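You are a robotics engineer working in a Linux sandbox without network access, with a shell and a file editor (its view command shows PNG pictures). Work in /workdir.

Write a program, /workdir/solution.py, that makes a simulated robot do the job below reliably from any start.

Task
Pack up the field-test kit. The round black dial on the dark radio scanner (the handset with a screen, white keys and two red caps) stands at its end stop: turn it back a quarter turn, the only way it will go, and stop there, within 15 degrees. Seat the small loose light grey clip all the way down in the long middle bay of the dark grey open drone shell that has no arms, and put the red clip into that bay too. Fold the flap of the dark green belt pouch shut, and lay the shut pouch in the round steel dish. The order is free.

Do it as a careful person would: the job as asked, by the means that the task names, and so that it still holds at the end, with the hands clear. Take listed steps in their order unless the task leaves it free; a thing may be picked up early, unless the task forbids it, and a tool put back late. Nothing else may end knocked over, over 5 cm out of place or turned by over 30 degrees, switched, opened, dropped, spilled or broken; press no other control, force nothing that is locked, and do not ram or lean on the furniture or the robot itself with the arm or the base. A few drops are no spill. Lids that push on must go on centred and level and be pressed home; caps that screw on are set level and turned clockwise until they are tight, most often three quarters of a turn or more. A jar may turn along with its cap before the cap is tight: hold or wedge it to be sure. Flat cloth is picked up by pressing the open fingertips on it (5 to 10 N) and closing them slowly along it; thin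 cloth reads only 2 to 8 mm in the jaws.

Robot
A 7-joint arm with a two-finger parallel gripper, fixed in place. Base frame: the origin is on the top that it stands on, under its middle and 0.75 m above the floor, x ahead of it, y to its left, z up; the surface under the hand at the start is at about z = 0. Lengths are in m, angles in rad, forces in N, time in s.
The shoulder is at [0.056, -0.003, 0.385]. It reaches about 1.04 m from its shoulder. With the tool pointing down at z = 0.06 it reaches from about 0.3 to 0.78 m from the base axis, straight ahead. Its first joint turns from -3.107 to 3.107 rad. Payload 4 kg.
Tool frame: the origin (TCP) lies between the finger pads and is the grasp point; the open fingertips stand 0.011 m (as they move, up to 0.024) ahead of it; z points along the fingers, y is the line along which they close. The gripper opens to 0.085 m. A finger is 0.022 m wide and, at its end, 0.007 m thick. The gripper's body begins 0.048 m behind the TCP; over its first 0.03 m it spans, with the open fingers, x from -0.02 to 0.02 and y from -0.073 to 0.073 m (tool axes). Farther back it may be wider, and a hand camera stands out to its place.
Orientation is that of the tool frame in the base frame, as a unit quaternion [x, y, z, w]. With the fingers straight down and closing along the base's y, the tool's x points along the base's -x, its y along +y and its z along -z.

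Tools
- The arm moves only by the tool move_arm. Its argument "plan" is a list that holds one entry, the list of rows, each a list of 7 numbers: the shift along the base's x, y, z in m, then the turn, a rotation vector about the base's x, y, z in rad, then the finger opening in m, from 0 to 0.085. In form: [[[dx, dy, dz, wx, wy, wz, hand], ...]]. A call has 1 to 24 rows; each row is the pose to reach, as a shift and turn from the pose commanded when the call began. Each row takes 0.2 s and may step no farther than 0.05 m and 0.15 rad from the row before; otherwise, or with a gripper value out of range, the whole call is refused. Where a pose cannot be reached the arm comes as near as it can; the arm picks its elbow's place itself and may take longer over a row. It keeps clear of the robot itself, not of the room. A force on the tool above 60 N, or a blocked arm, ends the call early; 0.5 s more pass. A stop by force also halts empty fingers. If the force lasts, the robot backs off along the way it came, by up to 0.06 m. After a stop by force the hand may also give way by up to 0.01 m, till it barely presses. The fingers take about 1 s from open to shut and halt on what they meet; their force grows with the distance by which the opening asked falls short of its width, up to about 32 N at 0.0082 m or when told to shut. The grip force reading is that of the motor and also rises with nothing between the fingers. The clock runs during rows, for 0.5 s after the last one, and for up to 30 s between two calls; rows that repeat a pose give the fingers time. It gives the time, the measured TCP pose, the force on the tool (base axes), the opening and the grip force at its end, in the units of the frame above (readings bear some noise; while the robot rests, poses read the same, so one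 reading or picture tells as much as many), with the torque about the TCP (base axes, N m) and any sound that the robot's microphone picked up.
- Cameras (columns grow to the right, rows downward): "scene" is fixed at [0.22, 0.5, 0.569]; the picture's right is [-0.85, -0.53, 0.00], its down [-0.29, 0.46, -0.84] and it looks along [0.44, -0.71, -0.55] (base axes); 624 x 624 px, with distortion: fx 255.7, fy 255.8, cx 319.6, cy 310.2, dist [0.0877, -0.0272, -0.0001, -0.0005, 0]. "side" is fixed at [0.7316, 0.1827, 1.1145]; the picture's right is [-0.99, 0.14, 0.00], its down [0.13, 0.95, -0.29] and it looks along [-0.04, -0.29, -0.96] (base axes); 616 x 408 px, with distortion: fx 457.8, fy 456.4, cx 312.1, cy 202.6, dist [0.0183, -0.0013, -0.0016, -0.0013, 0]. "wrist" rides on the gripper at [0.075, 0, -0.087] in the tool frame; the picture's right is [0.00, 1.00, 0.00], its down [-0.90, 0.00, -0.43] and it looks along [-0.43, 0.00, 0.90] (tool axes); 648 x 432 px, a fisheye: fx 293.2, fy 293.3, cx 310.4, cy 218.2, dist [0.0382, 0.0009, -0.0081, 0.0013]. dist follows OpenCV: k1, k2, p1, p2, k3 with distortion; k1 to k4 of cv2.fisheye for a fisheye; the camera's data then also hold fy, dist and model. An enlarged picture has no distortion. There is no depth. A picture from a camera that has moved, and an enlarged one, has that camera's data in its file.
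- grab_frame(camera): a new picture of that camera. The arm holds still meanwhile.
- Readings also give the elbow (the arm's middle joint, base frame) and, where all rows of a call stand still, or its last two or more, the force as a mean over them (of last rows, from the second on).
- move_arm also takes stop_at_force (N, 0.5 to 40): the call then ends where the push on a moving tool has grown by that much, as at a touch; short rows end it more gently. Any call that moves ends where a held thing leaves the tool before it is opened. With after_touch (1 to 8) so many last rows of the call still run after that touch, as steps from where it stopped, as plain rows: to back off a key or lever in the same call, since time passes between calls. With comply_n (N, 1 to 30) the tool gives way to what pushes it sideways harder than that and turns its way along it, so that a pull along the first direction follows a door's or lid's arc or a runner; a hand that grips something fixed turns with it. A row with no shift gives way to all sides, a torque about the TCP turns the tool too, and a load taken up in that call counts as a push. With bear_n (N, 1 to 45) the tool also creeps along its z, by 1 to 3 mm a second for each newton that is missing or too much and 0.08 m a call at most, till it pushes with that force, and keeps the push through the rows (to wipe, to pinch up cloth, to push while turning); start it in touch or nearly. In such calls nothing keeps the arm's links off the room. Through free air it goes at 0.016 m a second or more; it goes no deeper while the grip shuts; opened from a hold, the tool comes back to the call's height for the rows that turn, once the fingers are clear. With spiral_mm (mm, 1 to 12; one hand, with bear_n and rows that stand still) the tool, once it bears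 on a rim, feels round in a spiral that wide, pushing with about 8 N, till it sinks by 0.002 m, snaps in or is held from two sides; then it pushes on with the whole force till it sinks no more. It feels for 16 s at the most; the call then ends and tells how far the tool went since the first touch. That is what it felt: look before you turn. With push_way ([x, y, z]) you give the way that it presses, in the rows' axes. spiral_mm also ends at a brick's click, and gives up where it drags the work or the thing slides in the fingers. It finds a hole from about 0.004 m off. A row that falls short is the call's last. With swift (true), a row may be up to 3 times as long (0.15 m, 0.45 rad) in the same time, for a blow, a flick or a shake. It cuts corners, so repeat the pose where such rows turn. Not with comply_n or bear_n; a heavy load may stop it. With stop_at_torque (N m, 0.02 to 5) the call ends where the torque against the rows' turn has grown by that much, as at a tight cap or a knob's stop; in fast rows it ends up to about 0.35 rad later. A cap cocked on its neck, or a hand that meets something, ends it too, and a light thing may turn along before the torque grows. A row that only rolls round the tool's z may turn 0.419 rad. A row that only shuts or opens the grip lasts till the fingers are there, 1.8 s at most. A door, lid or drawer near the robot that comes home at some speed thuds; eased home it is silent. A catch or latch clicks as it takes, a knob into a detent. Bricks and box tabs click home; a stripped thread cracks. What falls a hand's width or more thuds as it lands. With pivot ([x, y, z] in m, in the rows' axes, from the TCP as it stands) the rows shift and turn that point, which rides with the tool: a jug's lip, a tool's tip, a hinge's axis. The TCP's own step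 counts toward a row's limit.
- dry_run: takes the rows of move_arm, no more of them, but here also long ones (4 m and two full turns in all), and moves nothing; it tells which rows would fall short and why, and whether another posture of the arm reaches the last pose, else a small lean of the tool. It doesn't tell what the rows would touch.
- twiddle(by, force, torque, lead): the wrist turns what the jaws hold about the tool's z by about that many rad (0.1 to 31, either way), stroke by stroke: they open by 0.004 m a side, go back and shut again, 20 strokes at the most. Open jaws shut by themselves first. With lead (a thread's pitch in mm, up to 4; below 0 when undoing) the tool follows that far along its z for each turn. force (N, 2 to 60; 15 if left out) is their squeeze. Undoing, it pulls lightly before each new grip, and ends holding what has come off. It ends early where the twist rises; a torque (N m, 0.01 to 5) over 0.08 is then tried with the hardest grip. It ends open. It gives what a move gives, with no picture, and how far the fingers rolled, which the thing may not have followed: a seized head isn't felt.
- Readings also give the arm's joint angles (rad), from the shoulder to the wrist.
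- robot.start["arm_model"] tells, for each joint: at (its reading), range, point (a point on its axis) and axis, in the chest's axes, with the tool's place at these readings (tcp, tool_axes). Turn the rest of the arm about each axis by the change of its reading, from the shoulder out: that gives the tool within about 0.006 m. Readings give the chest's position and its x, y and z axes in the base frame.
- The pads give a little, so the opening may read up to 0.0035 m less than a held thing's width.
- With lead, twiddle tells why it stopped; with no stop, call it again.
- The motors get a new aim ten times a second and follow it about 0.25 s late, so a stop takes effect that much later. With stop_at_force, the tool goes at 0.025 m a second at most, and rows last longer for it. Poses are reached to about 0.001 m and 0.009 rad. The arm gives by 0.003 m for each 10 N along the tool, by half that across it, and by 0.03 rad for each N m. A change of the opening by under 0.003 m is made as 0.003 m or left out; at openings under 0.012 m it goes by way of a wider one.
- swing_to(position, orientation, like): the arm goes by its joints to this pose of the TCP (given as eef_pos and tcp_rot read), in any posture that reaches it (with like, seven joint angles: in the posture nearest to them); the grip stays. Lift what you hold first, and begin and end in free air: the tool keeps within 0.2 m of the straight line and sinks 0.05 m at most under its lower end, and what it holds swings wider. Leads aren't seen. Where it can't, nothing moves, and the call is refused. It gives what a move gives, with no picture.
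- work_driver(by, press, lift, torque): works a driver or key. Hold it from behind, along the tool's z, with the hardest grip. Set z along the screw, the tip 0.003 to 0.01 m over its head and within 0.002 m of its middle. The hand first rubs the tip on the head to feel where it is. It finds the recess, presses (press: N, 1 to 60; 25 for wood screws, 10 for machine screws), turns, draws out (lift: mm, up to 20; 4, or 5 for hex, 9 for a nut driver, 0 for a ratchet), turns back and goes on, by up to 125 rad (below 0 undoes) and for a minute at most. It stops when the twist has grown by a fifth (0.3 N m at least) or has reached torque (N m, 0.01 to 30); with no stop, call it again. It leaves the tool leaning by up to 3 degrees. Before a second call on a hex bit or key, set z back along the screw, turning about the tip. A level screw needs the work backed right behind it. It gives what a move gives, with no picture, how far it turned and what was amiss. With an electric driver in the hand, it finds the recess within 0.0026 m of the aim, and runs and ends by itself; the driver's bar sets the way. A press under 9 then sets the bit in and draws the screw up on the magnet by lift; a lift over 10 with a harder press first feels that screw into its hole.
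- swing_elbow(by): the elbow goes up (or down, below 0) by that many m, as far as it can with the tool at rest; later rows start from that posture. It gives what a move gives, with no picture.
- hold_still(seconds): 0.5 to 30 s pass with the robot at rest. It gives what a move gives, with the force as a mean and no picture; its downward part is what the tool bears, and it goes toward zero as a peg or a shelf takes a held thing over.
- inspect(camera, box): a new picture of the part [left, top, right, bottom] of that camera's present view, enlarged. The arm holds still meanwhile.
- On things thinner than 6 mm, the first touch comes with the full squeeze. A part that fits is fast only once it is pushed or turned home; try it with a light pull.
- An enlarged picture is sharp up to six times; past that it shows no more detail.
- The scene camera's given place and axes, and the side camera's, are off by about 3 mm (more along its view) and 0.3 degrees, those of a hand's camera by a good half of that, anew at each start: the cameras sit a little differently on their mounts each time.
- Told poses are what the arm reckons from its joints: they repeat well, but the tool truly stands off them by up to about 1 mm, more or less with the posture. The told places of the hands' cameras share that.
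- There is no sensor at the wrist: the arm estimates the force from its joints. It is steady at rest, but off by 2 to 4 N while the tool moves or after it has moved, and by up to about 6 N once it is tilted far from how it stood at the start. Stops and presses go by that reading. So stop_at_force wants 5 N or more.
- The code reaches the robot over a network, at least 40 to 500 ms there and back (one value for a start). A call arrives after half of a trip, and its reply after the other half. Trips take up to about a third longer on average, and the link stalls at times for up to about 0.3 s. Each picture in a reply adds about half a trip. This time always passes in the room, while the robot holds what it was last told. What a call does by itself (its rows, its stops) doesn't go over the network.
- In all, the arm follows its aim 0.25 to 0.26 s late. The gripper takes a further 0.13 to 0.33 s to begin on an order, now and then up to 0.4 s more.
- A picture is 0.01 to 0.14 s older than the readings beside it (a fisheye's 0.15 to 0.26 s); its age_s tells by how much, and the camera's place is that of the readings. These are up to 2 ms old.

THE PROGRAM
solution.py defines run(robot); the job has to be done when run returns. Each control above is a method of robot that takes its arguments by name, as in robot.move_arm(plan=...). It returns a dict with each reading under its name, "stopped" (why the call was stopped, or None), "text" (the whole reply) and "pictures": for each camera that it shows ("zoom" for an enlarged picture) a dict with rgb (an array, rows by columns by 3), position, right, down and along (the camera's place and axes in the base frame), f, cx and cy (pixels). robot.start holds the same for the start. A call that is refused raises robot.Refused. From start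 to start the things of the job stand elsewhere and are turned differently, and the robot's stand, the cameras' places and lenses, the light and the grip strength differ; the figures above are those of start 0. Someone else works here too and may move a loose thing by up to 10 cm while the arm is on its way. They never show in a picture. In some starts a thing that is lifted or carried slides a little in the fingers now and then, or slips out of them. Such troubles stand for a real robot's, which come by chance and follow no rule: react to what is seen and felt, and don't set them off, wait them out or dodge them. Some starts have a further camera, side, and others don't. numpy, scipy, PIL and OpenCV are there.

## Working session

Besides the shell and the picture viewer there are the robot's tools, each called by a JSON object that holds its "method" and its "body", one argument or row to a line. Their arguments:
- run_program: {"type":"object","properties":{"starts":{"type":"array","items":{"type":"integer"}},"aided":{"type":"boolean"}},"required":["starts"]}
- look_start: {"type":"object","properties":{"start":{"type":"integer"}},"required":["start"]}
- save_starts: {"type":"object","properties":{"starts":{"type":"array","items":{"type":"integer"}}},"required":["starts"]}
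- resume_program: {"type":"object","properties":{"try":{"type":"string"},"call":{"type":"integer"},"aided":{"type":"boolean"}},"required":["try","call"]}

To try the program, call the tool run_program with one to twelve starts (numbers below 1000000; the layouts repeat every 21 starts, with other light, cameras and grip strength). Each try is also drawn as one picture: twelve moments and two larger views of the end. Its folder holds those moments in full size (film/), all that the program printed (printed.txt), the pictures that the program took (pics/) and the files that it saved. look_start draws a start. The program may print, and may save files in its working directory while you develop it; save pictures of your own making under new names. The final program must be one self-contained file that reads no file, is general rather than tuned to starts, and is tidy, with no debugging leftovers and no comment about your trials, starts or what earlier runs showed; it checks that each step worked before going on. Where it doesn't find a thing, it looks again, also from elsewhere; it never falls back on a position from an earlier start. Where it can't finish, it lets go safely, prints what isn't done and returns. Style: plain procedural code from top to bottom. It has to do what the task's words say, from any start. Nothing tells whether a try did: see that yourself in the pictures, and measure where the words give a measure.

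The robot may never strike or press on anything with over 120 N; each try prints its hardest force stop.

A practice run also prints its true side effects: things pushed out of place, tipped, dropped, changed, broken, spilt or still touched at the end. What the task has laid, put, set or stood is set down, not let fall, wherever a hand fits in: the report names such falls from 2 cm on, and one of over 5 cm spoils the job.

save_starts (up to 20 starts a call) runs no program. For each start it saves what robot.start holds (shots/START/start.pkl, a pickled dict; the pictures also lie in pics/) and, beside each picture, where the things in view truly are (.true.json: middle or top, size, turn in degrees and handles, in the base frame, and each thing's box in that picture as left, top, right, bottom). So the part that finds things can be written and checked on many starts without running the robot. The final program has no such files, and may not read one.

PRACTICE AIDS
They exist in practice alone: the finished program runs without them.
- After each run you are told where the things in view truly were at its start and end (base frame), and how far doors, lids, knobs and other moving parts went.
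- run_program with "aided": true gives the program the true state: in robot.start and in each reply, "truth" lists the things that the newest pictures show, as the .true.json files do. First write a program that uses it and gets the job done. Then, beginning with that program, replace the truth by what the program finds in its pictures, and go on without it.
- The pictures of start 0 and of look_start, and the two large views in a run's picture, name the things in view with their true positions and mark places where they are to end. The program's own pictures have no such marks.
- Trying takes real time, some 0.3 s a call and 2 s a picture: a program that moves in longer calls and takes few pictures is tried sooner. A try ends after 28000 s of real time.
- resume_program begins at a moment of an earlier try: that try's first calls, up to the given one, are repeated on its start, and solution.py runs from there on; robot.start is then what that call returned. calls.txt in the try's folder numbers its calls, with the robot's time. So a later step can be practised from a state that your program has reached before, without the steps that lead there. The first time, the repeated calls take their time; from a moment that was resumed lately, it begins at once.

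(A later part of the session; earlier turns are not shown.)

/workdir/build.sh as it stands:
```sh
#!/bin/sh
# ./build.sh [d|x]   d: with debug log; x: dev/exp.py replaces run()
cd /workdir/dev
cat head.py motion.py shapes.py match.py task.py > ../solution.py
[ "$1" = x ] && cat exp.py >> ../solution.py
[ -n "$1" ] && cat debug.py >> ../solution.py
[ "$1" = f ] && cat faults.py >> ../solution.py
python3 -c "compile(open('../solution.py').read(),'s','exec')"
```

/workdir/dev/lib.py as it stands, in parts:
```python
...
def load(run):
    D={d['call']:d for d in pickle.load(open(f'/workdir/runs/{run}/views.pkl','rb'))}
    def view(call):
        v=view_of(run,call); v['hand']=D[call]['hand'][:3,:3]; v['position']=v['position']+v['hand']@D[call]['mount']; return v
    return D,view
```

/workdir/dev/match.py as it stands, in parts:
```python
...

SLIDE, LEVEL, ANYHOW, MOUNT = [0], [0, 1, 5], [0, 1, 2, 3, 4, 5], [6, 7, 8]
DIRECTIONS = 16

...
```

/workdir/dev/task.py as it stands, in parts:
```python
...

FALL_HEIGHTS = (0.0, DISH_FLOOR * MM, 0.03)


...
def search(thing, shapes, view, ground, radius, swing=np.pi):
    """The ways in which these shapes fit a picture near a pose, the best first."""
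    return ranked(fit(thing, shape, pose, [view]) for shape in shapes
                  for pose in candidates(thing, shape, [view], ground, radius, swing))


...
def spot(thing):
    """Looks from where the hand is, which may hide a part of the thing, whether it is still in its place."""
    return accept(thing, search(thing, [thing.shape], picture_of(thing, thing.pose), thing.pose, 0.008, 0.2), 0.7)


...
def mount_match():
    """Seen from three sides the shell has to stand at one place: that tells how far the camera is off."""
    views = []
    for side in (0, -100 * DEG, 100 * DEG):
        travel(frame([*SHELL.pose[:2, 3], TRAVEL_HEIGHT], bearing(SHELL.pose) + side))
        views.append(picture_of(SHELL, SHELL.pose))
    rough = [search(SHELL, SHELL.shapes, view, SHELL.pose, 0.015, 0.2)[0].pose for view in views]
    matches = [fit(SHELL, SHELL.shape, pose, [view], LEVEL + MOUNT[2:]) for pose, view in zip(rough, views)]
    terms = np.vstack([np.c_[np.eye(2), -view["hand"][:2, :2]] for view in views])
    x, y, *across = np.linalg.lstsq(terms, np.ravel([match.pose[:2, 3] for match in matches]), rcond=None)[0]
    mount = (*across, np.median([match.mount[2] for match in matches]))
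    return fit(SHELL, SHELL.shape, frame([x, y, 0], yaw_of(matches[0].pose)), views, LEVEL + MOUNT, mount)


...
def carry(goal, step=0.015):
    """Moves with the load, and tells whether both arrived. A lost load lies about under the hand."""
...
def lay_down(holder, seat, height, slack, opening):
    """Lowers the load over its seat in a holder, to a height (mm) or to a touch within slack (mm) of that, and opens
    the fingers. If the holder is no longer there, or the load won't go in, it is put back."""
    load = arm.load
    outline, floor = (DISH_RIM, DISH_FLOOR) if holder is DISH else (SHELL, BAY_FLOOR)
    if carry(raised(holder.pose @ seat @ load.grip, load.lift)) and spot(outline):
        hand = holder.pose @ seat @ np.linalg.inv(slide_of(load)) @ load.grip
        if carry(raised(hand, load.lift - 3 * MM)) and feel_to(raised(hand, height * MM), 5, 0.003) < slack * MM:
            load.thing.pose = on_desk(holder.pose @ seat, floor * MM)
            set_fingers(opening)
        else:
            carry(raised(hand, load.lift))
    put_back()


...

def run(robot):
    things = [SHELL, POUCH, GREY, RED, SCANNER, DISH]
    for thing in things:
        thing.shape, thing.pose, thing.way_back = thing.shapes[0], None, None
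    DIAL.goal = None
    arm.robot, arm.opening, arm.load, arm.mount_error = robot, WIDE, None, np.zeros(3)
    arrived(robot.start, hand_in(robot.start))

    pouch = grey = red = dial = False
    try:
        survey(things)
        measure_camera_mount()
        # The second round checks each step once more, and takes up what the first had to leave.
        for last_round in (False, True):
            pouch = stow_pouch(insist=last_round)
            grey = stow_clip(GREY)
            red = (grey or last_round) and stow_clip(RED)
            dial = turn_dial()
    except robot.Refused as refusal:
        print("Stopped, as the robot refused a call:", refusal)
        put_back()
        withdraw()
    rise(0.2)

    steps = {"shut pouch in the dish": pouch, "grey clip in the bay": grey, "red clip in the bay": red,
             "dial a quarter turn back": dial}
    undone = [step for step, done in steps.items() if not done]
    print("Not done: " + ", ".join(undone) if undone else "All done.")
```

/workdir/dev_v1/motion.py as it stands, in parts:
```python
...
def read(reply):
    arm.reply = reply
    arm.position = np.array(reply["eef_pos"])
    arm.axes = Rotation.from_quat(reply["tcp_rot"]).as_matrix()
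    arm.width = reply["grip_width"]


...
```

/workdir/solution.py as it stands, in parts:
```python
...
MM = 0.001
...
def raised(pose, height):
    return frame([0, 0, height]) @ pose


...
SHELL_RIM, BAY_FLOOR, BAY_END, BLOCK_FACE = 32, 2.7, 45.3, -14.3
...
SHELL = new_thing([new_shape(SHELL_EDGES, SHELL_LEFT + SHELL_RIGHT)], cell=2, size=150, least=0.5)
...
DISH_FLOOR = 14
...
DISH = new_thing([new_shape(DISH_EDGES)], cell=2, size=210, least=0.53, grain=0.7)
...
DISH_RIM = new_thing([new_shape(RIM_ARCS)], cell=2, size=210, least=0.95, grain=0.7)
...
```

View /tmp/a.png

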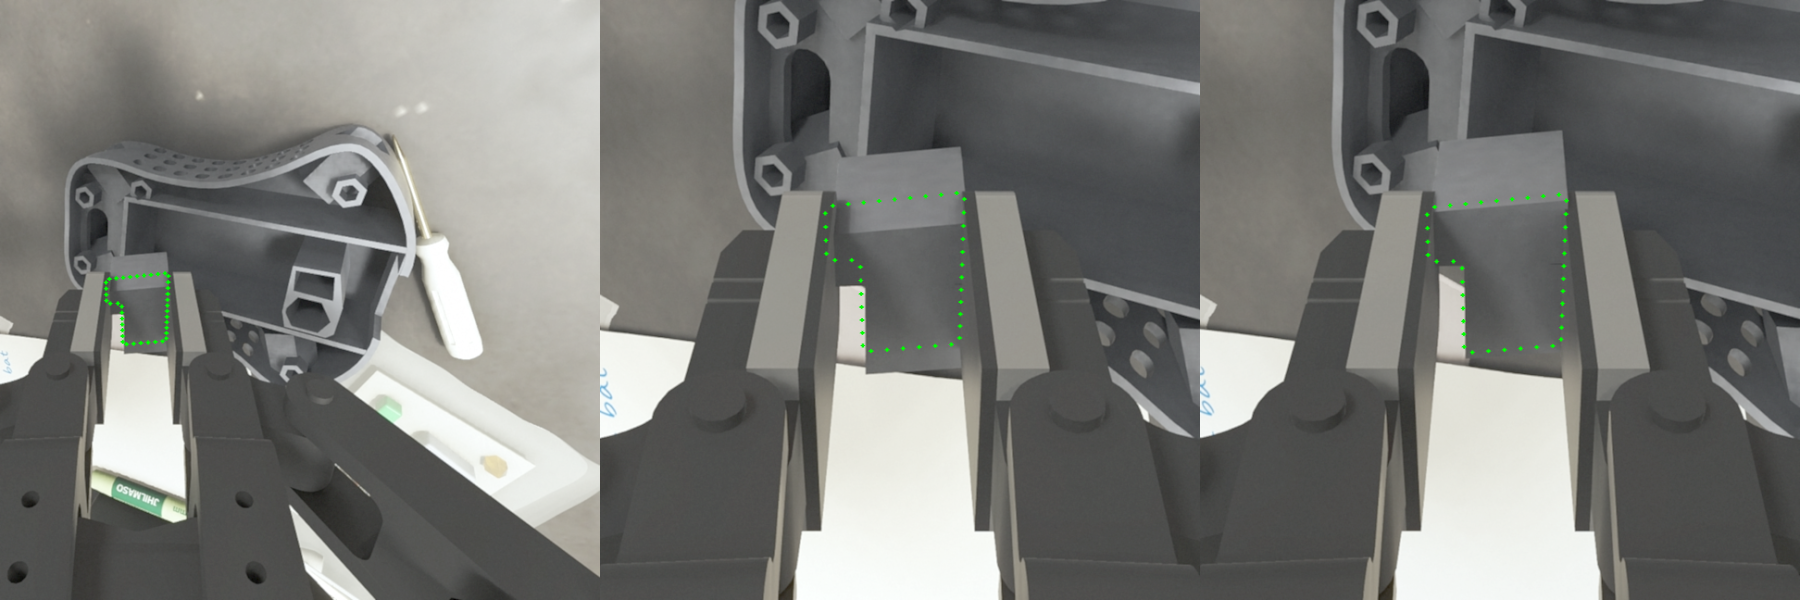

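```bash
cd /workdir && python3 - <<'EOF'
s=open('dev/match.py').read()
s=s.replace("SLIDE, LEVEL, ANYHOW, MOUNT = [0], [0, 1, 5], [0, 1, 2, 3, 4, 5], [6, 7, 8]\n","SLIDE, LEVEL, ANYHOW = [0], [0, 1, 5], [0, 1, 2, 3, 4, 5]\nMOUNT, MOUNT_HEIGHT = [6, 7, 8], [8]\n")
open('dev/match.py','w').write(s)
s=open('dev/task.py').read()
s=s.replace("LEVEL + MOUNT[2:]","LEVEL + MOUNT_HEIGHT")
s=s.replace("FALL_HEIGHTS = (0.0, DISH_FLOOR * MM, 0.03)\n","FALL_HEIGHTS = (0.0, DISH_FLOOR * MM, 0.03)  # a fallen thing rests on the desk, in the dish or on another thing\n")
s=s.replace('''    outline, floor = (DISH_RIM, DISH_FLOOR) if holder is DISH else (SHELL, BAY_FLOOR)
    if carry(raised(holder.pose @ seat @ load.grip, load.lift)) and spot(outline):''','''    in_view, floor = (DISH_RIM, DISH_FLOOR) if holder is DISH else (SHELL, BAY_FLOOR)
    if carry(raised(holder.pose @ seat @ load.grip, load.lift)) and spot(in_view):''')
s=s.replace('''def run(robot):
    things''','''def run(robot):
    """Finds the things, does the four steps, and prints what isn't done."""
    things''')
open('dev/task.py','w').write(s)
EOF
./build.sh && awk 'length>120{print FILENAME": "FNR}' solution.py; python3 - <<'EOF'
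import ast,re
src=open('/workdir/solution.py').read(); t=ast.parse(src)
names=[n.name for n in t.body if isinstance(n,ast.FunctionDef)]+[x.id for n in t.body if isinstance(n,ast.Assign) for tg in n.targets for x in ast.walk(tg) if isinstance(x,ast.Name)]
print('unused:',[n for n in names if len(re.findall(r'\b'+n+r'\b',src))<2], 'dups:',{n for n in names if names.count(n)>1})
print([l for l in src.split('\n') if re.search(r'open\(|pickle|truth|start \d|trial|debug|TODO',l)], len(src.split('\n')))
EOF
cp solution.py dev/solution_final1.py; md5sum solution.py
```

```text
unused: ['run'] dups: set()
[] 889
1fa421ace09a9a822800e3f86b24454a  solution.py
```

{"method": "run_program", "body": {
  "starts": [1000,1001,1002,1003,1004,1005,1006,1007,1008,1009,1010,1011]
}}

```text
start 1000: the program ran to its end; ended at 418 s after 270 calls; force stops 0; side effects: none; picture: runs/028_start1000/film.png
truly, at the start (base frame, m): scanner tuning dial middle [0.433, -0.764, 0.034], turned to 180.0 degrees (shut 0.0, open 180.0); grey printed clip middle [0.365, -0.396, 0.01], turned 46.0 degrees; spare shell bay top [0.413, -0.502, 0.002], turned -176.0 degrees; red printed clip middle [0.322, -0.42, 0.011], turned 56.0 degrees; pouch flap middle [0.229, -0.602, 0.019], turned to 0.1 degrees (shut 93.0, open 0.0); nylon belt pouch middle [0.231, -0.525, 0.016], turned -91.0 degrees; steel parts dish middle [0.709, -0.696, 0.021], turned -165.0 degrees; plastic spatula middle [0.526, -0.424, 0.011], turned -44.0 degrees; printed socket block middle [0.437, -0.504, 0.017], turned 135.0 degrees; small screwdriver middle [0.467, -0.489, 0.005], turned 122.0 degrees; spare drone shell middle [0.402, -0.503, 0.016], turned 135.0 degrees; vented cover middle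 [0.213, -0.24, 0.046], turned 135.0 degrees; drone frame middle [0.228, -0.249, 0.03], turned 135.0 degrees; printer spares bag middle [0.473, -0.615, 0.012], turned -109.0 degrees; jumper wire bag middle [0.344, -0.58, 0.001], turned 135.0 degrees; marker cap middle [0.452, -0.669, 0.006], turned -79.0 degrees
truly, at the end (base frame, m): scanner tuning dial middle [0.433, -0.764, 0.034], turned to 91.2 degrees (shut 0.0, open 180.0); grey printed clip middle [0.38, -0.504, 0.012], turned -44.0 degrees; spare shell bay top [0.413, -0.502, 0.002], turned -176.0 degrees; red printed clip middle [0.403, -0.503, 0.013], turned 155.0 degrees; pouch flap middle [0.731, -0.72, 0.041], turned to 93.0 degrees (shut 93.0, open 0.0); nylon belt pouch middle [0.709, -0.696, 0.03], turned -47.0 degrees; steel parts dish middle [0.709, -0.696, 0.021], turned -165.0 degrees; scanner sweep button middle [0.436, -0.731, 0.029], slid to -0.0 (shut 0.0, open 0.001); radio scanner middle [0.402, -0.739, 0.013], turned 180.0 degrees; felt marker middle [0.4, -0.679, 0.006], turned -78.0 degrees; dust cap middle [0.465, -0.727, 0.017], turned 180.0 degrees; dust cap middle [0.464, -0.745, 0.017], turned 180.0 degrees; aerial plug middle [0.325, -0.76, 0.01], turned 180.0 degrees; washer bag middle [0.319, -0.713, 0.001], turned 135.0 degrees; handwritten note middle [0.34, -0.647, 0.001], its own corners [[0.452, -0.671, 0.001], [0.42, -0.566, 0.0], [0.229, -0.624, 0.002], [0.261, -0.729, 0.001]], 100% lying open; printer spares bag middle [0.473, -0.615, 0.012], turned -109.0 degrees
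truly, parts that move: scanner tuning dial turns from 0 (shut) to 180 (open) degrees: 180 at the start, 91.1 to 180 on the way, 91.2 at the end; pouch flap turns from 93 (shut) to 0 (open) degrees: 0.1 at the start, 0.1 to 93 on the way, 93 at the end; scanner level up button slides from 0 (shut) to 1 (open) mm: -0 at the start, -0 to -0 on the way, -0 at the end; scanner hold button slides from 0 (shut) to 1 (open) mm: -0 at the start, -0 to -0 on the way, -0 at the end; scanner power button slides from 0 (shut) to 1 (open) mm: -0 at the start, -0 to -0 on the way, -0 at the end; scanner sweep button slides from 0 (shut) to 1 (open) mm: -0 at the start, -0 to -0 on the way, -0 at the end; left control key slides from 0 (shut) to 1 (open) mm: -0 at the start, -0 to -0 on the way, -0 at the end; left shift key slides from 0 (shut) to 1 (open) mm: -0 at the start, -0 to -0 on the way, -0 at the end
All done.

start 1001: the program ran to its end; ended at 367 s after 239 calls; force stops 0; side effects: none; picture: runs/028_start1001/film.png
truly, at the start (base frame, m): scanner tuning dial middle [0.847, -0.235, 0.034], turned to 180.0 degrees (shut 0.0, open 180.0); grey printed clip middle [0.494, -0.145, 0.01], turned 133.0 degrees; spare shell bay top [0.647, -0.063, 0.002], turned -131.0 degrees; red printed clip middle [0.547, -0.072, 0.011], turned 2.0 degrees; pouch flap middle [0.522, -0.218, 0.019], turned to -0.0 degrees (shut 93.0, open 0.0); nylon belt pouch middle [0.585, -0.176, 0.016], turned -146.0 degrees; steel parts dish middle [0.998, 0.037, 0.021], turned -66.0 degrees; spare drone shell middle [0.64, -0.072, 0.016], turned 180.0 degrees; printed socket block middle [0.665, -0.048, 0.017], turned 180.0 degrees; small screwdriver middle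 [0.676, -0.016, 0.005], turned 167.0 degrees; jumper wire bag middle [0.653, -0.167, 0.001], turned 180.0 degrees; plastic spatula middle [0.672, 0.072, 0.011], turned 1.0 degrees; vented cover middle [0.321, -0.019, 0.046], turned 180.0 degrees; left control key middle [0.437, -0.21, 0.005], slid to -0.0 (shut 0.0, open 0.001); shim bag middle [0.615, -0.244, 0.001], turned 180.0 degrees; printer spares bag middle [0.769, -0.101, 0.012], turned -64.0 degrees
truly, at the end (base frame, m): scanner tuning dial middle [0.846, -0.236, 0.034], turned to 90.6 degrees (shut 0.0, open 180.0); grey printed clip middle [0.629, -0.082, 0.012], turned 6.0 degrees; spare shell bay top [0.647, -0.063, 0.002], turned -131.0 degrees; red printed clip middle [0.646, -0.061, 0.013], turned -158.0 degrees; pouch flap middle [0.967, 0.034, 0.041], turned to 93.0 degrees (shut 93.0, open 0.0); nylon belt pouch middle [1.0, 0.036, 0.03], turned -178.0 degrees; steel parts dish middle [0.998, 0.037, 0.021], turned -66.0 degrees; scanner sweep button middle [0.825, -0.209, 0.029], slid to -0.0 (shut 0.0, open 0.001); scanner level up button middle [0.827, -0.196, 0.029], slid to -0.0 (shut 0.0, open 0.001); radio scanner middle [0.806, -0.239, 0.013], turned -137.0 degrees; felt marker middle [0.763, -0.198, 0.006], turned -34.0 degrees; dust cap middle [0.843, -0.187, 0.017], turned -137.0 degrees; dust cap middle [0.855, -0.2, 0.017], turned -137.0 degrees; aerial plug middle [0.765, -0.307, 0.01], turned -137.0 degrees; washer bag middle [0.73, -0.279, 0.001], turned 180.0 degrees; handwritten note middle [0.698, -0.217, 0.001], its own corners [[0.794, -0.155, 0.001], [0.697, -0.103, 0.0], [0.603, -0.28, 0.002], [0.7, -0.331, 0.001]], 100% lying open
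truly, parts that move: scanner tuning dial turns from 0 (shut) to 180 (open) degrees: 180 at the start, 90.6 to 180 on the way, 90.6 at the end; pouch flap turns from 93 (shut) to 0 (open) degrees: -0 at the start, -0 to 93 on the way, 93 at the end; left control key slides from 0 (shut) to 1 (open) mm: -0 at the start, -0 to -0 on the way, -0 at the end; left shift key slides from 0 (shut) to 1 (open) mm: -0 at the start, -0 to -0 on the way, -0 at the end; caps lock key slides from 0 (shut) to 1 (open) mm: -0 at the start, -0 to -0 on the way, -0 at the end; tab key slides from 0 (shut) to 1 (open) mm: -0 at the start, -0 to -0 on the way, -0 at the end; backtick key slides from 0 (shut) to 1 (open) mm: -0 at the start, -0 to -0 on the way, -0 at the end; escape key slides from 0 (shut) to 1 (open) mm: -0 at the start, -0 to -0 on the way, -0 at the end
All done.

start 1002: the program ran to its end; ended at 455 s after 238 calls; force stops 0; side effects: none; picture: runs/028_start1002/film.png
truly, at the start (base frame, m): scanner tuning dial middle [0.797, -0.234, 0.034], turned to 180.0 degrees (shut 0.0, open 180.0); grey printed clip middle [0.467, -0.029, 0.01], turned 136.0 degrees; spare shell bay top [0.597, -0.063, 0.002], turned -131.0 degrees; red printed clip middle [0.468, -0.118, 0.011], turned -90.0 degrees; pouch flap middle [0.597, -0.185, 0.02], turned to 0.1 degrees (shut 93.0, open 0.0); nylon belt pouch middle [0.52, -0.182, 0.017], turned -2.0 degrees; steel parts dish middle [0.918, -0.047, 0.021], turned 73.0 degrees; vented cover middle [0.271, -0.019, 0.046], turned 180.0 degrees; drone frame middle [0.287, -0.015, 0.03], turned 180.0 degrees; plastic spatula middle [0.622, 0.072, 0.011], turned 1.0 degrees; printed socket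 block middle [0.615, -0.048, 0.017], turned 180.0 degrees; spare drone shell middle [0.59, -0.071, 0.016], turned 180.0 degrees; small screwdriver middle [0.626, -0.015, 0.005], turned 167.0 degrees
truly, at the end (base frame, m): scanner tuning dial middle [0.797, -0.235, 0.034], turned to 90.3 degrees (shut 0.0, open 180.0); grey printed clip middle [0.576, -0.085, 0.012], turned 10.0 degrees; spare shell bay top [0.597, -0.063, 0.002], turned -131.0 degrees; red printed clip middle [0.595, -0.067, 0.013], turned -165.0 degrees; pouch flap middle [0.95, -0.049, 0.041], turned to 93.0 degrees (shut 93.0, open 0.0); nylon belt pouch middle [0.918, -0.048, 0.03], turned -3.0 degrees; steel parts dish middle [0.918, -0.047, 0.021], turned 73.0 degrees; scanner sweep button middle [0.775, -0.208, 0.029], slid to -0.0 (shut 0.0, open 0.001); radio scanner middle [0.757, -0.238, 0.013], turned -136.0 degrees; felt marker middle [0.713, -0.197, 0.006], turned -33.0 degrees; dust cap middle [0.793, -0.186, 0.017], turned -136.0 degrees; dust cap middle [0.806, -0.199, 0.017], turned -136.0 degrees; aerial plug middle [0.716, -0.307, 0.01], turned -136.0 degrees; washer bag middle [0.68, -0.278, 0.001], turned 180.0 degrees; handwritten note middle [0.648, -0.217, 0.001], its own corners [[0.744, -0.155, 0.001], [0.647, -0.103, 0.0], [0.553, -0.28, 0.002], [0.65, -0.331, 0.001]], 100% lying open; printer spares bag middle [0.719, -0.1, 0.012], turned -64.0 degrees
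truly, parts that move: scanner tuning dial turns from 0 (shut) to 180 (open) degrees: 180 at the start, 90.1 to 180 on the way, 90.3 at the end; pouch flap turns from 93 (shut) to 0 (open) degrees: 0.1 at the start, 0.1 to 93 on the way, 93 at the end; left control key slides from 0 (shut) to 1 (open) mm: -0 at the start, -0 to -0 on the way, -0 at the end; left shift key slides from 0 (shut) to 1 (open) mm: -0 at the start, -0 to -0 on the way, -0 at the end; caps lock key slides from 0 (shut) to 1 (open) mm: -0 at the start, -0 to -0 on the way, -0 at the end; function key slides from 0 (shut) to 1 (open) mm: -0 at the start, -0 to -0 on the way, -0 at the end; pipe key slides from 0 (shut) to 1 (open) mm: -0 at the start, -0 to -0 on the way, -0 at the end; tab key slides from 0 (shut) to 1 (open) mm: -0 at the start, -0 to -0 on the way, -0 at the end
All done.

start 1003: the program ran to its end; ended at 407 s after 238 calls; force stops 0; side effects: none; picture: runs/028_start1003/film.png
truly, at the start (base frame, m): scanner tuning dial middle [0.847, -0.235, 0.034], turned to 180.0 degrees (shut 0.0, open 180.0); grey printed clip middle [0.495, 0.078, 0.01], turned -118.0 degrees; spare shell bay top [0.647, -0.063, 0.002], turned -131.0 degrees; red printed clip middle [0.535, -0.228, 0.011], turned 180.0 degrees; pouch flap middle [0.615, -0.173, 0.019], turned to -0.0 degrees (shut 93.0, open 0.0); nylon belt pouch middle [0.538, -0.177, 0.016], turned 3.0 degrees; steel parts dish middle [1.009, 0.068, 0.021], turned -167.0 degrees; vented cover middle [0.321, -0.019, 0.046], turned 180.0 degrees; plastic spatula middle [0.672, 0.072, 0.011], turned 1.0 degrees; drone frame middle [0.337, -0.015, 0.03], turned 180.0 degrees; printed socket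 block middle [0.665, -0.048, 0.017], turned 180.0 degrees; small screwdriver middle [0.676, -0.016, 0.005], turned 167.0 degrees; spare drone shell middle [0.64, -0.072, 0.016], turned 180.0 degrees
truly, at the end (base frame, m): scanner tuning dial middle [0.847, -0.235, 0.034], turned to 91.0 degrees (shut 0.0, open 180.0); grey printed clip middle [0.624, -0.087, 0.012], turned 2.0 degrees; spare shell bay top [0.647, -0.063, 0.002], turned -131.0 degrees; red printed clip middle [0.641, -0.069, 0.013], turned -156.0 degrees; pouch flap middle [1.042, 0.07, 0.041], turned to 93.0 degrees (shut 93.0, open 0.0); nylon belt pouch middle [1.01, 0.067, 0.03], turned 4.0 degrees; steel parts dish middle [1.009, 0.068, 0.021], turned -167.0 degrees; scanner sweep button middle [0.825, -0.209, 0.029], slid to -0.0 (shut 0.0, open 0.001); radio scanner middle [0.807, -0.239, 0.013], turned -136.0 degrees; felt marker middle [0.763, -0.197, 0.006], turned -49.0 degrees; dust cap middle [0.843, -0.187, 0.017], turned -136.0 degrees; dust cap middle [0.855, -0.2, 0.017], turned -136.0 degrees; aerial plug middle [0.766, -0.308, 0.01], turned -136.0 degrees; washer bag middle [0.73, -0.279, 0.001], turned 180.0 degrees; handwritten note middle [0.698, -0.217, 0.001], its own corners [[0.794, -0.155, 0.001], [0.697, -0.103, 0.0], [0.602, -0.279, 0.002], [0.699, -0.331, 0.002]], 100% lying open; printer spares bag middle [0.769, -0.101, 0.012], turned -64.0 degrees
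truly, parts that move: scanner tuning dial turns from 0 (shut) to 180 (open) degrees: 180 at the start, 91 to 180 on the way, 91 at the end; pouch flap turns from 93 (shut) to 0 (open) degrees: -0 at the start, -0 to 93 on the way, 93 at the end; left control key slides from 0 (shut) to 1 (open) mm: -0 at the start, -0 to -0 on the way, -0 at the end; left shift key slides from 0 (shut) to 1 (open) mm: -0 at the start, -0 to -0 on the way, -0 at the end; function key slides from 0 (shut) to 1 (open) mm: -0 at the start, -0 to -0 on the way, -0 at the end; pipe key slides from 0 (shut) to 1 (open) mm: -0 at the start, -0 to -0 on the way, -0 at the end; caps lock key slides from 0 (shut) to 1 (open) mm: -0 at the start, -0 to -0 on the way, -0 at the end; tab key slides from 0 (shut) to 1 (open) mm: -0 at the start, -0 to -0 on the way, -0 at the end
All done.

start 1004: the program ran to its end; ended at 472 s after 303 calls; force stops 0; side effects: none; picture: runs/028_start1004/film.png
truly, at the start (base frame, m): scanner tuning dial middle [0.797, -0.234, 0.034], turned to 180.0 degrees (shut 0.0, open 180.0); grey printed clip middle [0.454, 0.075, 0.01], turned 54.0 degrees; spare shell bay top [0.597, -0.063, 0.002], turned -131.0 degrees; red printed clip middle [0.487, -0.079, 0.011], turned -66.0 degrees; pouch flap middle [0.472, -0.218, 0.019], turned to -0.0 degrees (shut 93.0, open 0.0); nylon belt pouch middle [0.536, -0.176, 0.016], turned -146.0 degrees; steel parts dish middle [0.969, -0.184, 0.021], turned -145.0 degrees; lid middle [0.443, -0.378, 0.099], turned 155.0 degrees; pocket notebook middle [0.409, -0.399, 0.072], turned -178.0 degrees; flux bottle middle [0.443, -0.378, 0.052], turned 155.0 degrees; backtick key middle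 [0.395, -0.282, 0.009], slid to -0.0 (shut 0.0, open 0.001); tab key middle [0.389, -0.264, 0.008], slid to -0.0 (shut 0.0, open 0.001); escape key middle [0.395, -0.303, 0.01], slid to -0.0 (shut 0.0, open 0.001); caps lock key middle [0.386, -0.246, 0.007], slid to -0.0 (shut 0.0, open 0.001); antistatic bag middle [0.486, -0.336, 0.006], turned 180.0 degrees; left shift key middle [0.39, -0.228, 0.006], slid to -0.0 (shut 0.0, open 0.001)
truly, at the end (base frame, m): scanner tuning dial middle [0.797, -0.234, 0.034], turned to 90.1 degrees (shut 0.0, open 180.0); grey printed clip middle [0.58, -0.082, 0.012], turned 3.0 degrees; spare shell bay top [0.597, -0.062, 0.002], turned -131.0 degrees; red printed clip middle [0.598, -0.064, 0.013], turned -166.0 degrees; pouch flap middle [0.939, -0.178, 0.041], turned to 93.0 degrees (shut 93.0, open 0.0); nylon belt pouch middle [0.97, -0.184, 0.03], turned 168.0 degrees; steel parts dish middle [0.969, -0.184, 0.021], turned -145.0 degrees; scanner sweep button middle [0.776, -0.208, 0.029], slid to -0.0 (shut 0.0, open 0.001); scanner level up button middle [0.777, -0.195, 0.029], slid to -0.0 (shut 0.0, open 0.001); radio scanner middle [0.757, -0.238, 0.013], turned -136.0 degrees; felt marker middle [0.714, -0.197, 0.006], turned -35.0 degrees; dust cap middle [0.794, -0.186, 0.017], turned -136.0 degrees; dust cap middle [0.806, -0.199, 0.017], turned -136.0 degrees; aerial plug middle [0.716, -0.307, 0.01], turned -136.0 degrees; washer bag middle [0.68, -0.278, 0.001], turned 180.0 degrees; handwritten note middle [0.648, -0.217, 0.001], its own corners [[0.744, -0.155, 0.001], [0.647, -0.103, 0.0], [0.553, -0.28, 0.002], [0.65, -0.331, 0.001]], 100% lying open
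truly, parts that move: scanner tuning dial turns from 0 (shut) to 180 (open) degrees: 180 at the start, 90.1 to 180 on the way, 90.1 at the end; pouch flap turns from 93 (shut) to 0 (open) degrees: -0 at the start, -0 to 93 on the way, 93 at the end; backtick key slides from 0 (shut) to 1 (open) mm: -0 at the start, -0 to -0 on the way, -0 at the end; tab key slides from 0 (shut) to 1 (open) mm: -0 at the start, -0 to -0 on the way, -0 at the end; escape key slides from 0 (shut) to 1 (open) mm: -0 at the start, -0 to -0 on the way, -0 at the end; caps lock key slides from 0 (shut) to 1 (open) mm: -0 at the start, -0 to -0 on the way, -0 at the end; left shift key slides from 0 (shut) to 1 (open) mm: -0 at the start, -0 to -0 on the way, -0 at the end; left control key slides from 0 (shut) to 1 (open) mm: -0 at the start, -0 to -0 on the way, -0 at the end
All done.

start 1005: the program ran to its end; ended at 457 s after 239 calls; force stops 0; side effects: none; picture: runs/028_start1005/film.png
truly, at the start (base frame, m): scanner tuning dial middle [0.797, -0.234, 0.034], turned to 180.0 degrees (shut 0.0, open 180.0); grey printed clip middle [0.494, 0.044, 0.01], turned -167.0 degrees; spare shell bay top [0.597, -0.063, 0.002], turned -131.0 degrees; red printed clip middle [0.466, -0.01, 0.011], turned -50.0 degrees; pouch flap middle [0.472, -0.218, 0.019], turned to -0.0 degrees (shut 93.0, open 0.0); nylon belt pouch middle [0.536, -0.176, 0.016], turned -146.0 degrees; steel parts dish middle [0.948, 0.034, 0.021], turned 112.0 degrees; lid middle [0.443, -0.378, 0.099], turned 155.0 degrees; pocket notebook middle [0.409, -0.399, 0.072], turned -178.0 degrees; flux bottle middle [0.443, -0.378, 0.052], turned 155.0 degrees; antistatic bag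 middle [0.486, -0.336, 0.006], turned 180.0 degrees; escape key middle [0.395, -0.303, 0.01], slid to -0.0 (shut 0.0, open 0.001); backtick key middle [0.395, -0.282, 0.009], slid to -0.0 (shut 0.0, open 0.001); tab key middle [0.389, -0.264, 0.008], slid to -0.0 (shut 0.0, open 0.001); one key middle [0.376, -0.282, 0.009], slid to -0.0 (shut 0.0, open 0.001); breadboard middle [0.574, -0.345, 0.005], turned -70.0 degrees
truly, at the end (base frame, m): scanner tuning dial middle [0.796, -0.234, 0.034], turned to 90.9 degrees (shut 0.0, open 180.0); grey printed clip middle [0.579, -0.083, 0.012], turned 6.0 degrees; spare shell bay top [0.597, -0.063, 0.002], turned -131.0 degrees; red printed clip middle [0.593, -0.066, 0.013], turned -161.0 degrees; pouch flap middle [0.916, 0.033, 0.041], turned to 93.0 degrees (shut 93.0, open 0.0); nylon belt pouch middle [0.949, 0.034, 0.03], turned -178.0 degrees; steel parts dish middle [0.948, 0.034, 0.021], turned 112.0 degrees; scanner sweep button middle [0.774, -0.208, 0.029], slid to -0.0 (shut 0.0, open 0.001); radio scanner middle [0.756, -0.238, 0.013], turned -136.0 degrees; felt marker middle [0.713, -0.197, 0.006], turned -34.0 degrees; dust cap middle [0.792, -0.186, 0.017], turned -136.0 degrees; dust cap middle [0.804, -0.199, 0.017], turned -136.0 degrees; aerial plug middle [0.716, -0.307, 0.01], turned -136.0 degrees; washer bag middle [0.68, -0.278, 0.001], turned 180.0 degrees; handwritten note middle [0.648, -0.217, 0.001], its own corners [[0.744, -0.155, 0.001], [0.647, -0.103, 0.0], [0.553, -0.28, 0.002], [0.65, -0.331, 0.001]], 100% lying open; printer spares bag middle [0.719, -0.1, 0.012], turned -64.0 degrees
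truly, parts that move: scanner tuning dial turns from 0 (shut) to 180 (open) degrees: 180 at the start, 90.9 to 180 on the way, 90.9 at the end; pouch flap turns from 93 (shut) to 0 (open) degrees: -0 at the start, -0 to 93 on the way, 93 at the end; escape key slides from 0 (shut) to 1 (open) mm: -0 at the start, -0 to -0 on the way, -0 at the end; backtick key slides from 0 (shut) to 1 (open) mm: -0 at the start, -0 to -0 on the way, -0 at the end; tab key slides from 0 (shut) to 1 (open) mm: -0 at the start, -0 to -0 on the way, -0 at the end; one key slides from 0 (shut) to 1 (open) mm: -0 at the start, -0 to -0 on the way, -0 at the end; left control key slides from 0 (shut) to 1 (open) mm: -0 at the start, -0 to -0 on the way, -0 at the end; left shift key slides from 0 (shut) to 1 (open) mm: -0 at the start, -0 to -0 on the way, -0 at the end
All done.

start 1006: the program ran to its end; ended at 425 s after 273 calls; force stops 0; side effects: none; picture: runs/028_start1006/film.png
truly, at the start (base frame, m): scanner tuning dial middle [0.847, -0.235, 0.034], turned to 180.0 degrees (shut 0.0, open 180.0); grey printed clip middle [0.497, 0.049, 0.01], turned -172.0 degrees; spare shell bay top [0.647, -0.063, 0.002], turned -131.0 degrees; red printed clip middle [0.534, -0.085, 0.011], turned 170.0 degrees; pouch flap middle [0.522, -0.218, 0.019], turned to -0.0 degrees (shut 93.0, open 0.0); nylon belt pouch middle [0.585, -0.176, 0.016], turned -146.0 degrees; steel parts dish middle [0.992, 0.056, 0.021], turned 106.0 degrees; lid middle [0.493, -0.379, 0.099], turned 155.0 degrees; pocket notebook middle [0.459, -0.399, 0.072], turned -178.0 degrees; flux bottle middle [0.493, -0.379, 0.052], turned 155.0 degrees; desktop computer middle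 [0.237, -0.473, 0.341], turned -178.0 degrees; escape key middle [0.445, -0.303, 0.01], slid to -0.0 (shut 0.0, open 0.001); backtick key middle [0.445, -0.282, 0.009], slid to -0.0 (shut 0.0, open 0.001); tab key middle [0.439, -0.264, 0.008], slid to -0.0 (shut 0.0, open 0.001); one key middle [0.426, -0.283, 0.009], slid to -0.0 (shut 0.0, open 0.001); f one key middle [0.414, -0.304, 0.01], slid to -0.0 (shut 0.0, open 0.001)
truly, at the end (base frame, m): scanner tuning dial middle [0.846, -0.233, 0.034], turned to 91.7 degrees (shut 0.0, open 180.0); grey printed clip middle [0.627, -0.085, 0.012], turned 2.0 degrees; spare shell bay top [0.647, -0.063, 0.002], turned -131.0 degrees; red printed clip middle [0.645, -0.066, 0.013], turned -160.0 degrees; pouch flap middle [0.961, 0.054, 0.041], turned to 93.0 degrees (shut 93.0, open 0.0); nylon belt pouch middle [0.993, 0.056, 0.03], turned -177.0 degrees; steel parts dish middle [0.992, 0.056, 0.021], turned 106.0 degrees; scanner sweep button middle [0.824, -0.208, 0.029], slid to -0.0 (shut 0.0, open 0.001); radio scanner middle [0.807, -0.238, 0.013], turned -134.0 degrees; felt marker middle [0.763, -0.197, 0.006], turned -44.0 degrees; dust cap middle [0.841, -0.185, 0.017], turned -134.0 degrees; dust cap middle [0.854, -0.198, 0.017], turned -134.0 degrees; aerial plug middle [0.768, -0.308, 0.01], turned -134.0 degrees; washer bag middle [0.73, -0.279, 0.001], turned 180.0 degrees; handwritten note middle [0.698, -0.216, 0.001], its own corners [[0.794, -0.155, 0.001], [0.697, -0.102, 0.0], [0.602, -0.278, 0.002], [0.698, -0.331, 0.002]], 100% lying open; printer spares bag middle [0.769, -0.101, 0.012], turned -64.0 degrees
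truly, parts that move: scanner tuning dial turns from 0 (shut) to 180 (open) degrees: 180 at the start, 91.7 to 180 on the way, 91.7 at the end; pouch flap turns from 93 (shut) to 0 (open) degrees: -0 at the start, -0 to 93 on the way, 93 at the end; escape key slides from 0 (shut) to 1 (open) mm: -0 at the start, -0 to -0 on the way, -0 at the end; backtick key slides from 0 (shut) to 1 (open) mm: -0 at the start, -0 to -0 on the way, -0 at the end; tab key slides from 0 (shut) to 1 (open) mm: -0 at the start, -0 to -0 on the way, -0 at the end; one key slides from 0 (shut) to 1 (open) mm: -0 at the start, -0 to -0 on the way, -0 at the end; f one key slides from 0 (shut) to 1 (open) mm: -0 at the start, -0 to -0 on the way, -0 at the end; left control key slides from 0 (shut) to 1 (open) mm: -0 at the start, -0 to -0 on the way, -0 at the end
All done.

start 1007: the program ran to its end; ended at 523 s after 270 calls; force stops 0; side effects: none; picture: runs/028_start1007/film.png
truly, at the start (base frame, m): scanner tuning dial middle [0.433, -0.764, 0.034], turned to 180.0 degrees (shut 0.0, open 180.0); grey printed clip middle [0.381, -0.353, 0.01], turned -56.0 degrees; spare shell bay top [0.413, -0.502, 0.002], turned -176.0 degrees; red printed clip middle [0.323, -0.438, 0.011], turned -9.0 degrees; pouch flap middle [0.192, -0.593, 0.019], turned to 0.3 degrees (shut 93.0, open 0.0); nylon belt pouch middle [0.238, -0.531, 0.016], turned -127.0 degrees; steel parts dish middle [0.57, -0.817, 0.021], turned -41.0 degrees; plastic spatula middle [0.526, -0.424, 0.011], turned -44.0 degrees; vented cover middle [0.213, -0.24, 0.046], turned 135.0 degrees; drone frame middle [0.228, -0.249, 0.03], turned 135.0 degrees; printed socket block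 middle [0.437, -0.504, 0.017], turned 135.0 degrees; small screwdriver middle [0.467, -0.489, 0.005], turned 122.0 degrees
truly, at the end (base frame, m): scanner tuning dial middle [0.434, -0.765, 0.034], turned to 91.0 degrees (shut 0.0, open 180.0); grey printed clip middle [0.386, -0.504, 0.012], turned -30.0 degrees; spare shell bay top [0.413, -0.502, 0.002], turned -176.0 degrees; red printed clip middle [0.415, -0.499, 0.013], turned 161.0 degrees; pouch flap middle [0.587, -0.844, 0.041], turned to 93.0 degrees (shut 93.0, open 0.0); nylon belt pouch middle [0.57, -0.817, 0.03], turned -58.0 degrees; steel parts dish middle [0.57, -0.817, 0.021], turned -41.0 degrees; scanner sweep button middle [0.437, -0.731, 0.029], slid to -0.0 (shut 0.0, open 0.001); radio scanner middle [0.403, -0.739, 0.013], turned 180.0 degrees; felt marker middle [0.4, -0.679, 0.006], turned -74.0 degrees; dust cap middle [0.465, -0.728, 0.017], turned 180.0 degrees; dust cap middle [0.465, -0.746, 0.017], turned 180.0 degrees; aerial plug middle [0.326, -0.761, 0.01], turned 180.0 degrees; washer bag middle [0.319, -0.713, 0.001], turned 135.0 degrees; handwritten note middle [0.34, -0.647, 0.001], its own corners [[0.452, -0.671, 0.001], [0.42, -0.566, 0.0], [0.229, -0.624, 0.002], [0.261, -0.729, 0.001]], 100% lying open; printer spares bag middle [0.473, -0.615, 0.012], turned -109.0 degrees
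truly, parts that move: scanner tuning dial turns from 0 (shut) to 180 (open) degrees: 180 at the start, 90.9 to 180 on the way, 91 at the end; pouch flap turns from 93 (shut) to 0 (open) degrees: 0.3 at the start, 0.3 to 93 on the way, 93 at the end; scanner level up button slides from 0 (shut) to 1 (open) mm: -0 at the start, -0 to -0 on the way, -0 at the end; scanner hold button slides from 0 (shut) to 1 (open) mm: -0 at the start, -0 to -0 on the way, -0 at the end; scanner level down button slides from 0 (shut) to 1 (open) mm: -0 at the start, -0 to -0 on the way, -0 at the end; left control key slides from 0 (shut) to 1 (open) mm: -0 at the start, -0 to -0 on the way, -0 at the end; left shift key slides from 0 (shut) to 1 (open) mm: -0 at the start, -0 to -0 on the way, -0 at the end; caps lock key slides from 0 (shut) to 1 (open) mm: -0 at the start, -0 to -0 on the way, -0 at the end
All done.

start 1008: the program ran to its end; ended at 399 s after 238 calls; force stops 0; side effects: none; picture: runs/028_start1008/film.png
truly, at the start (base frame, m): scanner tuning dial middle [0.847, -0.235, 0.034], turned to 180.0 degrees (shut 0.0, open 180.0); grey printed clip middle [0.499, -0.023, 0.01], turned -84.0 degrees; spare shell bay top [0.647, -0.063, 0.002], turned -131.0 degrees; red printed clip middle [0.526, -0.094, 0.011], turned 156.0 degrees; pouch flap middle [0.522, -0.218, 0.019], turned to -0.0 degrees (shut 93.0, open 0.0); nylon belt pouch middle [0.585, -0.176, 0.016], turned -146.0 degrees; steel parts dish middle [1.037, 0.067, 0.021], turned 139.0 degrees; plastic spatula middle [0.672, 0.072, 0.011], turned 1.0 degrees; printed socket block middle [0.665, -0.048, 0.017], turned 180.0 degrees; spare drone shell middle [0.64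, -0.072, 0.016], turned 180.0 degrees; small screwdriver middle [0.676, -0.016, 0.005], turned 167.0 degrees; vented cover middle [0.321, -0.019, 0.046], turned 180.0 degrees; drone frame middle [0.337, -0.015, 0.03], turned 180.0 degrees; jumper wire bag middle [0.653, -0.167, 0.001], turned 180.0 degrees; printer spares bag middle [0.769, -0.101, 0.012], turned -64.0 degrees; left control key middle [0.437, -0.21, 0.005], slid to -0.0 (shut 0.0, open 0.001)
truly, at the end (base frame, m): scanner tuning dial middle [0.846, -0.235, 0.034], turned to 92.1 degrees (shut 0.0, open 180.0); grey printed clip middle [0.625, -0.088, 0.012], turned 5.0 degrees; spare shell bay top [0.647, -0.063, 0.002], turned -131.0 degrees; red printed clip middle [0.642, -0.067, 0.013], turned -160.0 degrees; pouch flap middle [1.007, 0.064, 0.041], turned to 93.0 degrees (shut 93.0, open 0.0); nylon belt pouch middle [1.039, 0.067, 0.03], turned -176.0 degrees; steel parts dish middle [1.037, 0.067, 0.021], turned 139.0 degrees; scanner sweep button middle [0.825, -0.209, 0.029], slid to -0.0 (shut 0.0, open 0.001); radio scanner middle [0.806, -0.239, 0.013], turned -136.0 degrees; felt marker middle [0.763, -0.197, 0.006], turned -32.0 degrees; dust cap middle [0.842, -0.187, 0.017], turned -136.0 degrees; dust cap middle [0.855, -0.199, 0.017], turned -136.0 degrees; aerial plug middle [0.766, -0.308, 0.01], turned -136.0 degrees; washer bag middle [0.73, -0.279, 0.001], turned 180.0 degrees; handwritten note middle [0.698, -0.217, 0.001], its own corners [[0.794, -0.155, 0.001], [0.697, -0.103, 0.0], [0.603, -0.28, 0.002], [0.7, -0.331, 0.001]], 100% lying open; printer spares bag middle [0.769, -0.101, 0.012], turned -64.0 degrees
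truly, parts that move: scanner tuning dial turns from 0 (shut) to 180 (open) degrees: 180 at the start, 91.7 to 180 on the way, 92.1 at the end; pouch flap turns from 93 (shut) to 0 (open) degrees: -0 at the start, -0 to 93 on the way, 93 at the end; left control key slides from 0 (shut) to 1 (open) mm: -0 at the start, -0 to -0 on the way, -0 at the end; left shift key slides from 0 (shut) to 1 (open) mm: -0 at the start, -0 to -0 on the way, -0 at the end; caps lock key slides from 0 (shut) to 1 (open) mm: -0 at the start, -0 to -0 on the way, -0 at the end; tab key slides from 0 (shut) to 1 (open) mm: -0 at the start, -0 to -0 on the way, -0 at the end; backtick key slides from 0 (shut) to 1 (open) mm: -0 at the start, -0 to -0 on the way, -0 at the end; pipe key slides from 0 (shut) to 1 (open) mm: -0 at the start, -0 to -0 on the way, -0 at the end
All done.

start 1009: the program ran to its end; ended at 398 s after 238 calls; force stops 0; side effects: none; picture: runs/028_start1009/film.png
truly, at the start (base frame, m): scanner tuning dial middle [0.797, -0.234, 0.034], turned to 180.0 degrees (shut 0.0, open 180.0); grey printed clip middle [0.478, 0.037, 0.01], turned -66.0 degrees; spare shell bay top [0.597, -0.063, 0.002], turned -131.0 degrees; red printed clip middle [0.457, 0.085, 0.011], turned -69.0 degrees; pouch flap middle [0.472, -0.218, 0.019], turned to -0.0 degrees (shut 93.0, open 0.0); nylon belt pouch middle [0.536, -0.176, 0.016], turned -146.0 degrees; steel parts dish middle [1.026, -0.084, 0.021], turned 49.0 degrees; plastic spatula middle [0.622, 0.072, 0.011], turned 1.0 degrees; vented cover middle [0.271, -0.019, 0.046], turned 180.0 degrees; printed socket block middle [0.615, -0.048, 0.017], turned 180.0 degrees; spare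 drone shell middle [0.59, -0.071, 0.016], turned 180.0 degrees; drone frame middle [0.287, -0.015, 0.03], turned 180.0 degrees; small screwdriver middle [0.626, -0.015, 0.005], turned 167.0 degrees; jumper wire bag middle [0.603, -0.167, 0.001], turned -180.0 degrees; printer spares bag middle [0.719, -0.1, 0.012], turned -64.0 degrees; left control key middle [0.387, -0.21, 0.005], slid to -0.0 (shut 0.0, open 0.001)
truly, at the end (base frame, m): scanner tuning dial middle [0.797, -0.235, 0.034], turned to 90.6 degrees (shut 0.0, open 180.0); grey printed clip middle [0.575, -0.088, 0.012], turned 2.0 degrees; spare shell bay top [0.597, -0.063, 0.002], turned -131.0 degrees; red printed clip middle [0.594, -0.065, 0.013], turned -159.0 degrees; pouch flap middle [0.995, -0.082, 0.041], turned to 93.0 degrees (shut 93.0, open 0.0); nylon belt pouch middle [1.027, -0.085, 0.03], turned 175.0 degrees; steel parts dish middle [1.026, -0.084, 0.021], turned 49.0 degrees; scanner sweep button middle [0.776, -0.208, 0.029], slid to -0.0 (shut 0.0, open 0.001); radio scanner middle [0.757, -0.238, 0.013], turned -136.0 degrees; felt marker middle [0.713, -0.197, 0.006], turned -32.0 degrees; dust cap middle [0.793, -0.186, 0.017], turned -136.0 degrees; dust cap middle [0.806, -0.199, 0.017], turned -136.0 degrees; aerial plug middle [0.716, -0.307, 0.01], turned -136.0 degrees; washer bag middle [0.68, -0.278, 0.001], turned 180.0 degrees; handwritten note middle [0.648, -0.217, 0.001], its own corners [[0.744, -0.155, 0.001], [0.647, -0.103, 0.0], [0.553, -0.28, 0.002], [0.65, -0.331, 0.001]], 100% lying open; printer spares bag middle [0.719, -0.1, 0.012], turned -64.0 degrees
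truly, parts that move: scanner tuning dial turns from 0 (shut) to 180 (open) degrees: 180 at the start, 90.3 to 180 on the way, 90.6 at the end; pouch flap turns from 93 (shut) to 0 (open) degrees: -0 at the start, -0 to 93 on the way, 93 at the end; left control key slides from 0 (shut) to 1 (open) mm: -0 at the start, -0 to -0 on the way, -0 at the end; left shift key slides from 0 (shut) to 1 (open) mm: -0 at the start, -0 to -0 on the way, -0 at the end; caps lock key slides from 0 (shut) to 1 (open) mm: -0 at the start, -0 to -0 on the way, -0 at the end; tab key slides from 0 (shut) to 1 (open) mm: -0 at the start, -0 to -0 on the way, -0 at the end; backtick key slides from 0 (shut) to 1 (open) mm: -0 at the start, -0 to -0 on the way, -0 at the end; pipe key slides from 0 (shut) to 1 (open) mm: -0 at the start, -0 to -0 on the way, -0 at the end
All done.

start 1010: the program ran to its end; ended at 454 s after 238 calls; force stops 0; side effects: none; picture: runs/028_start1010/film.png
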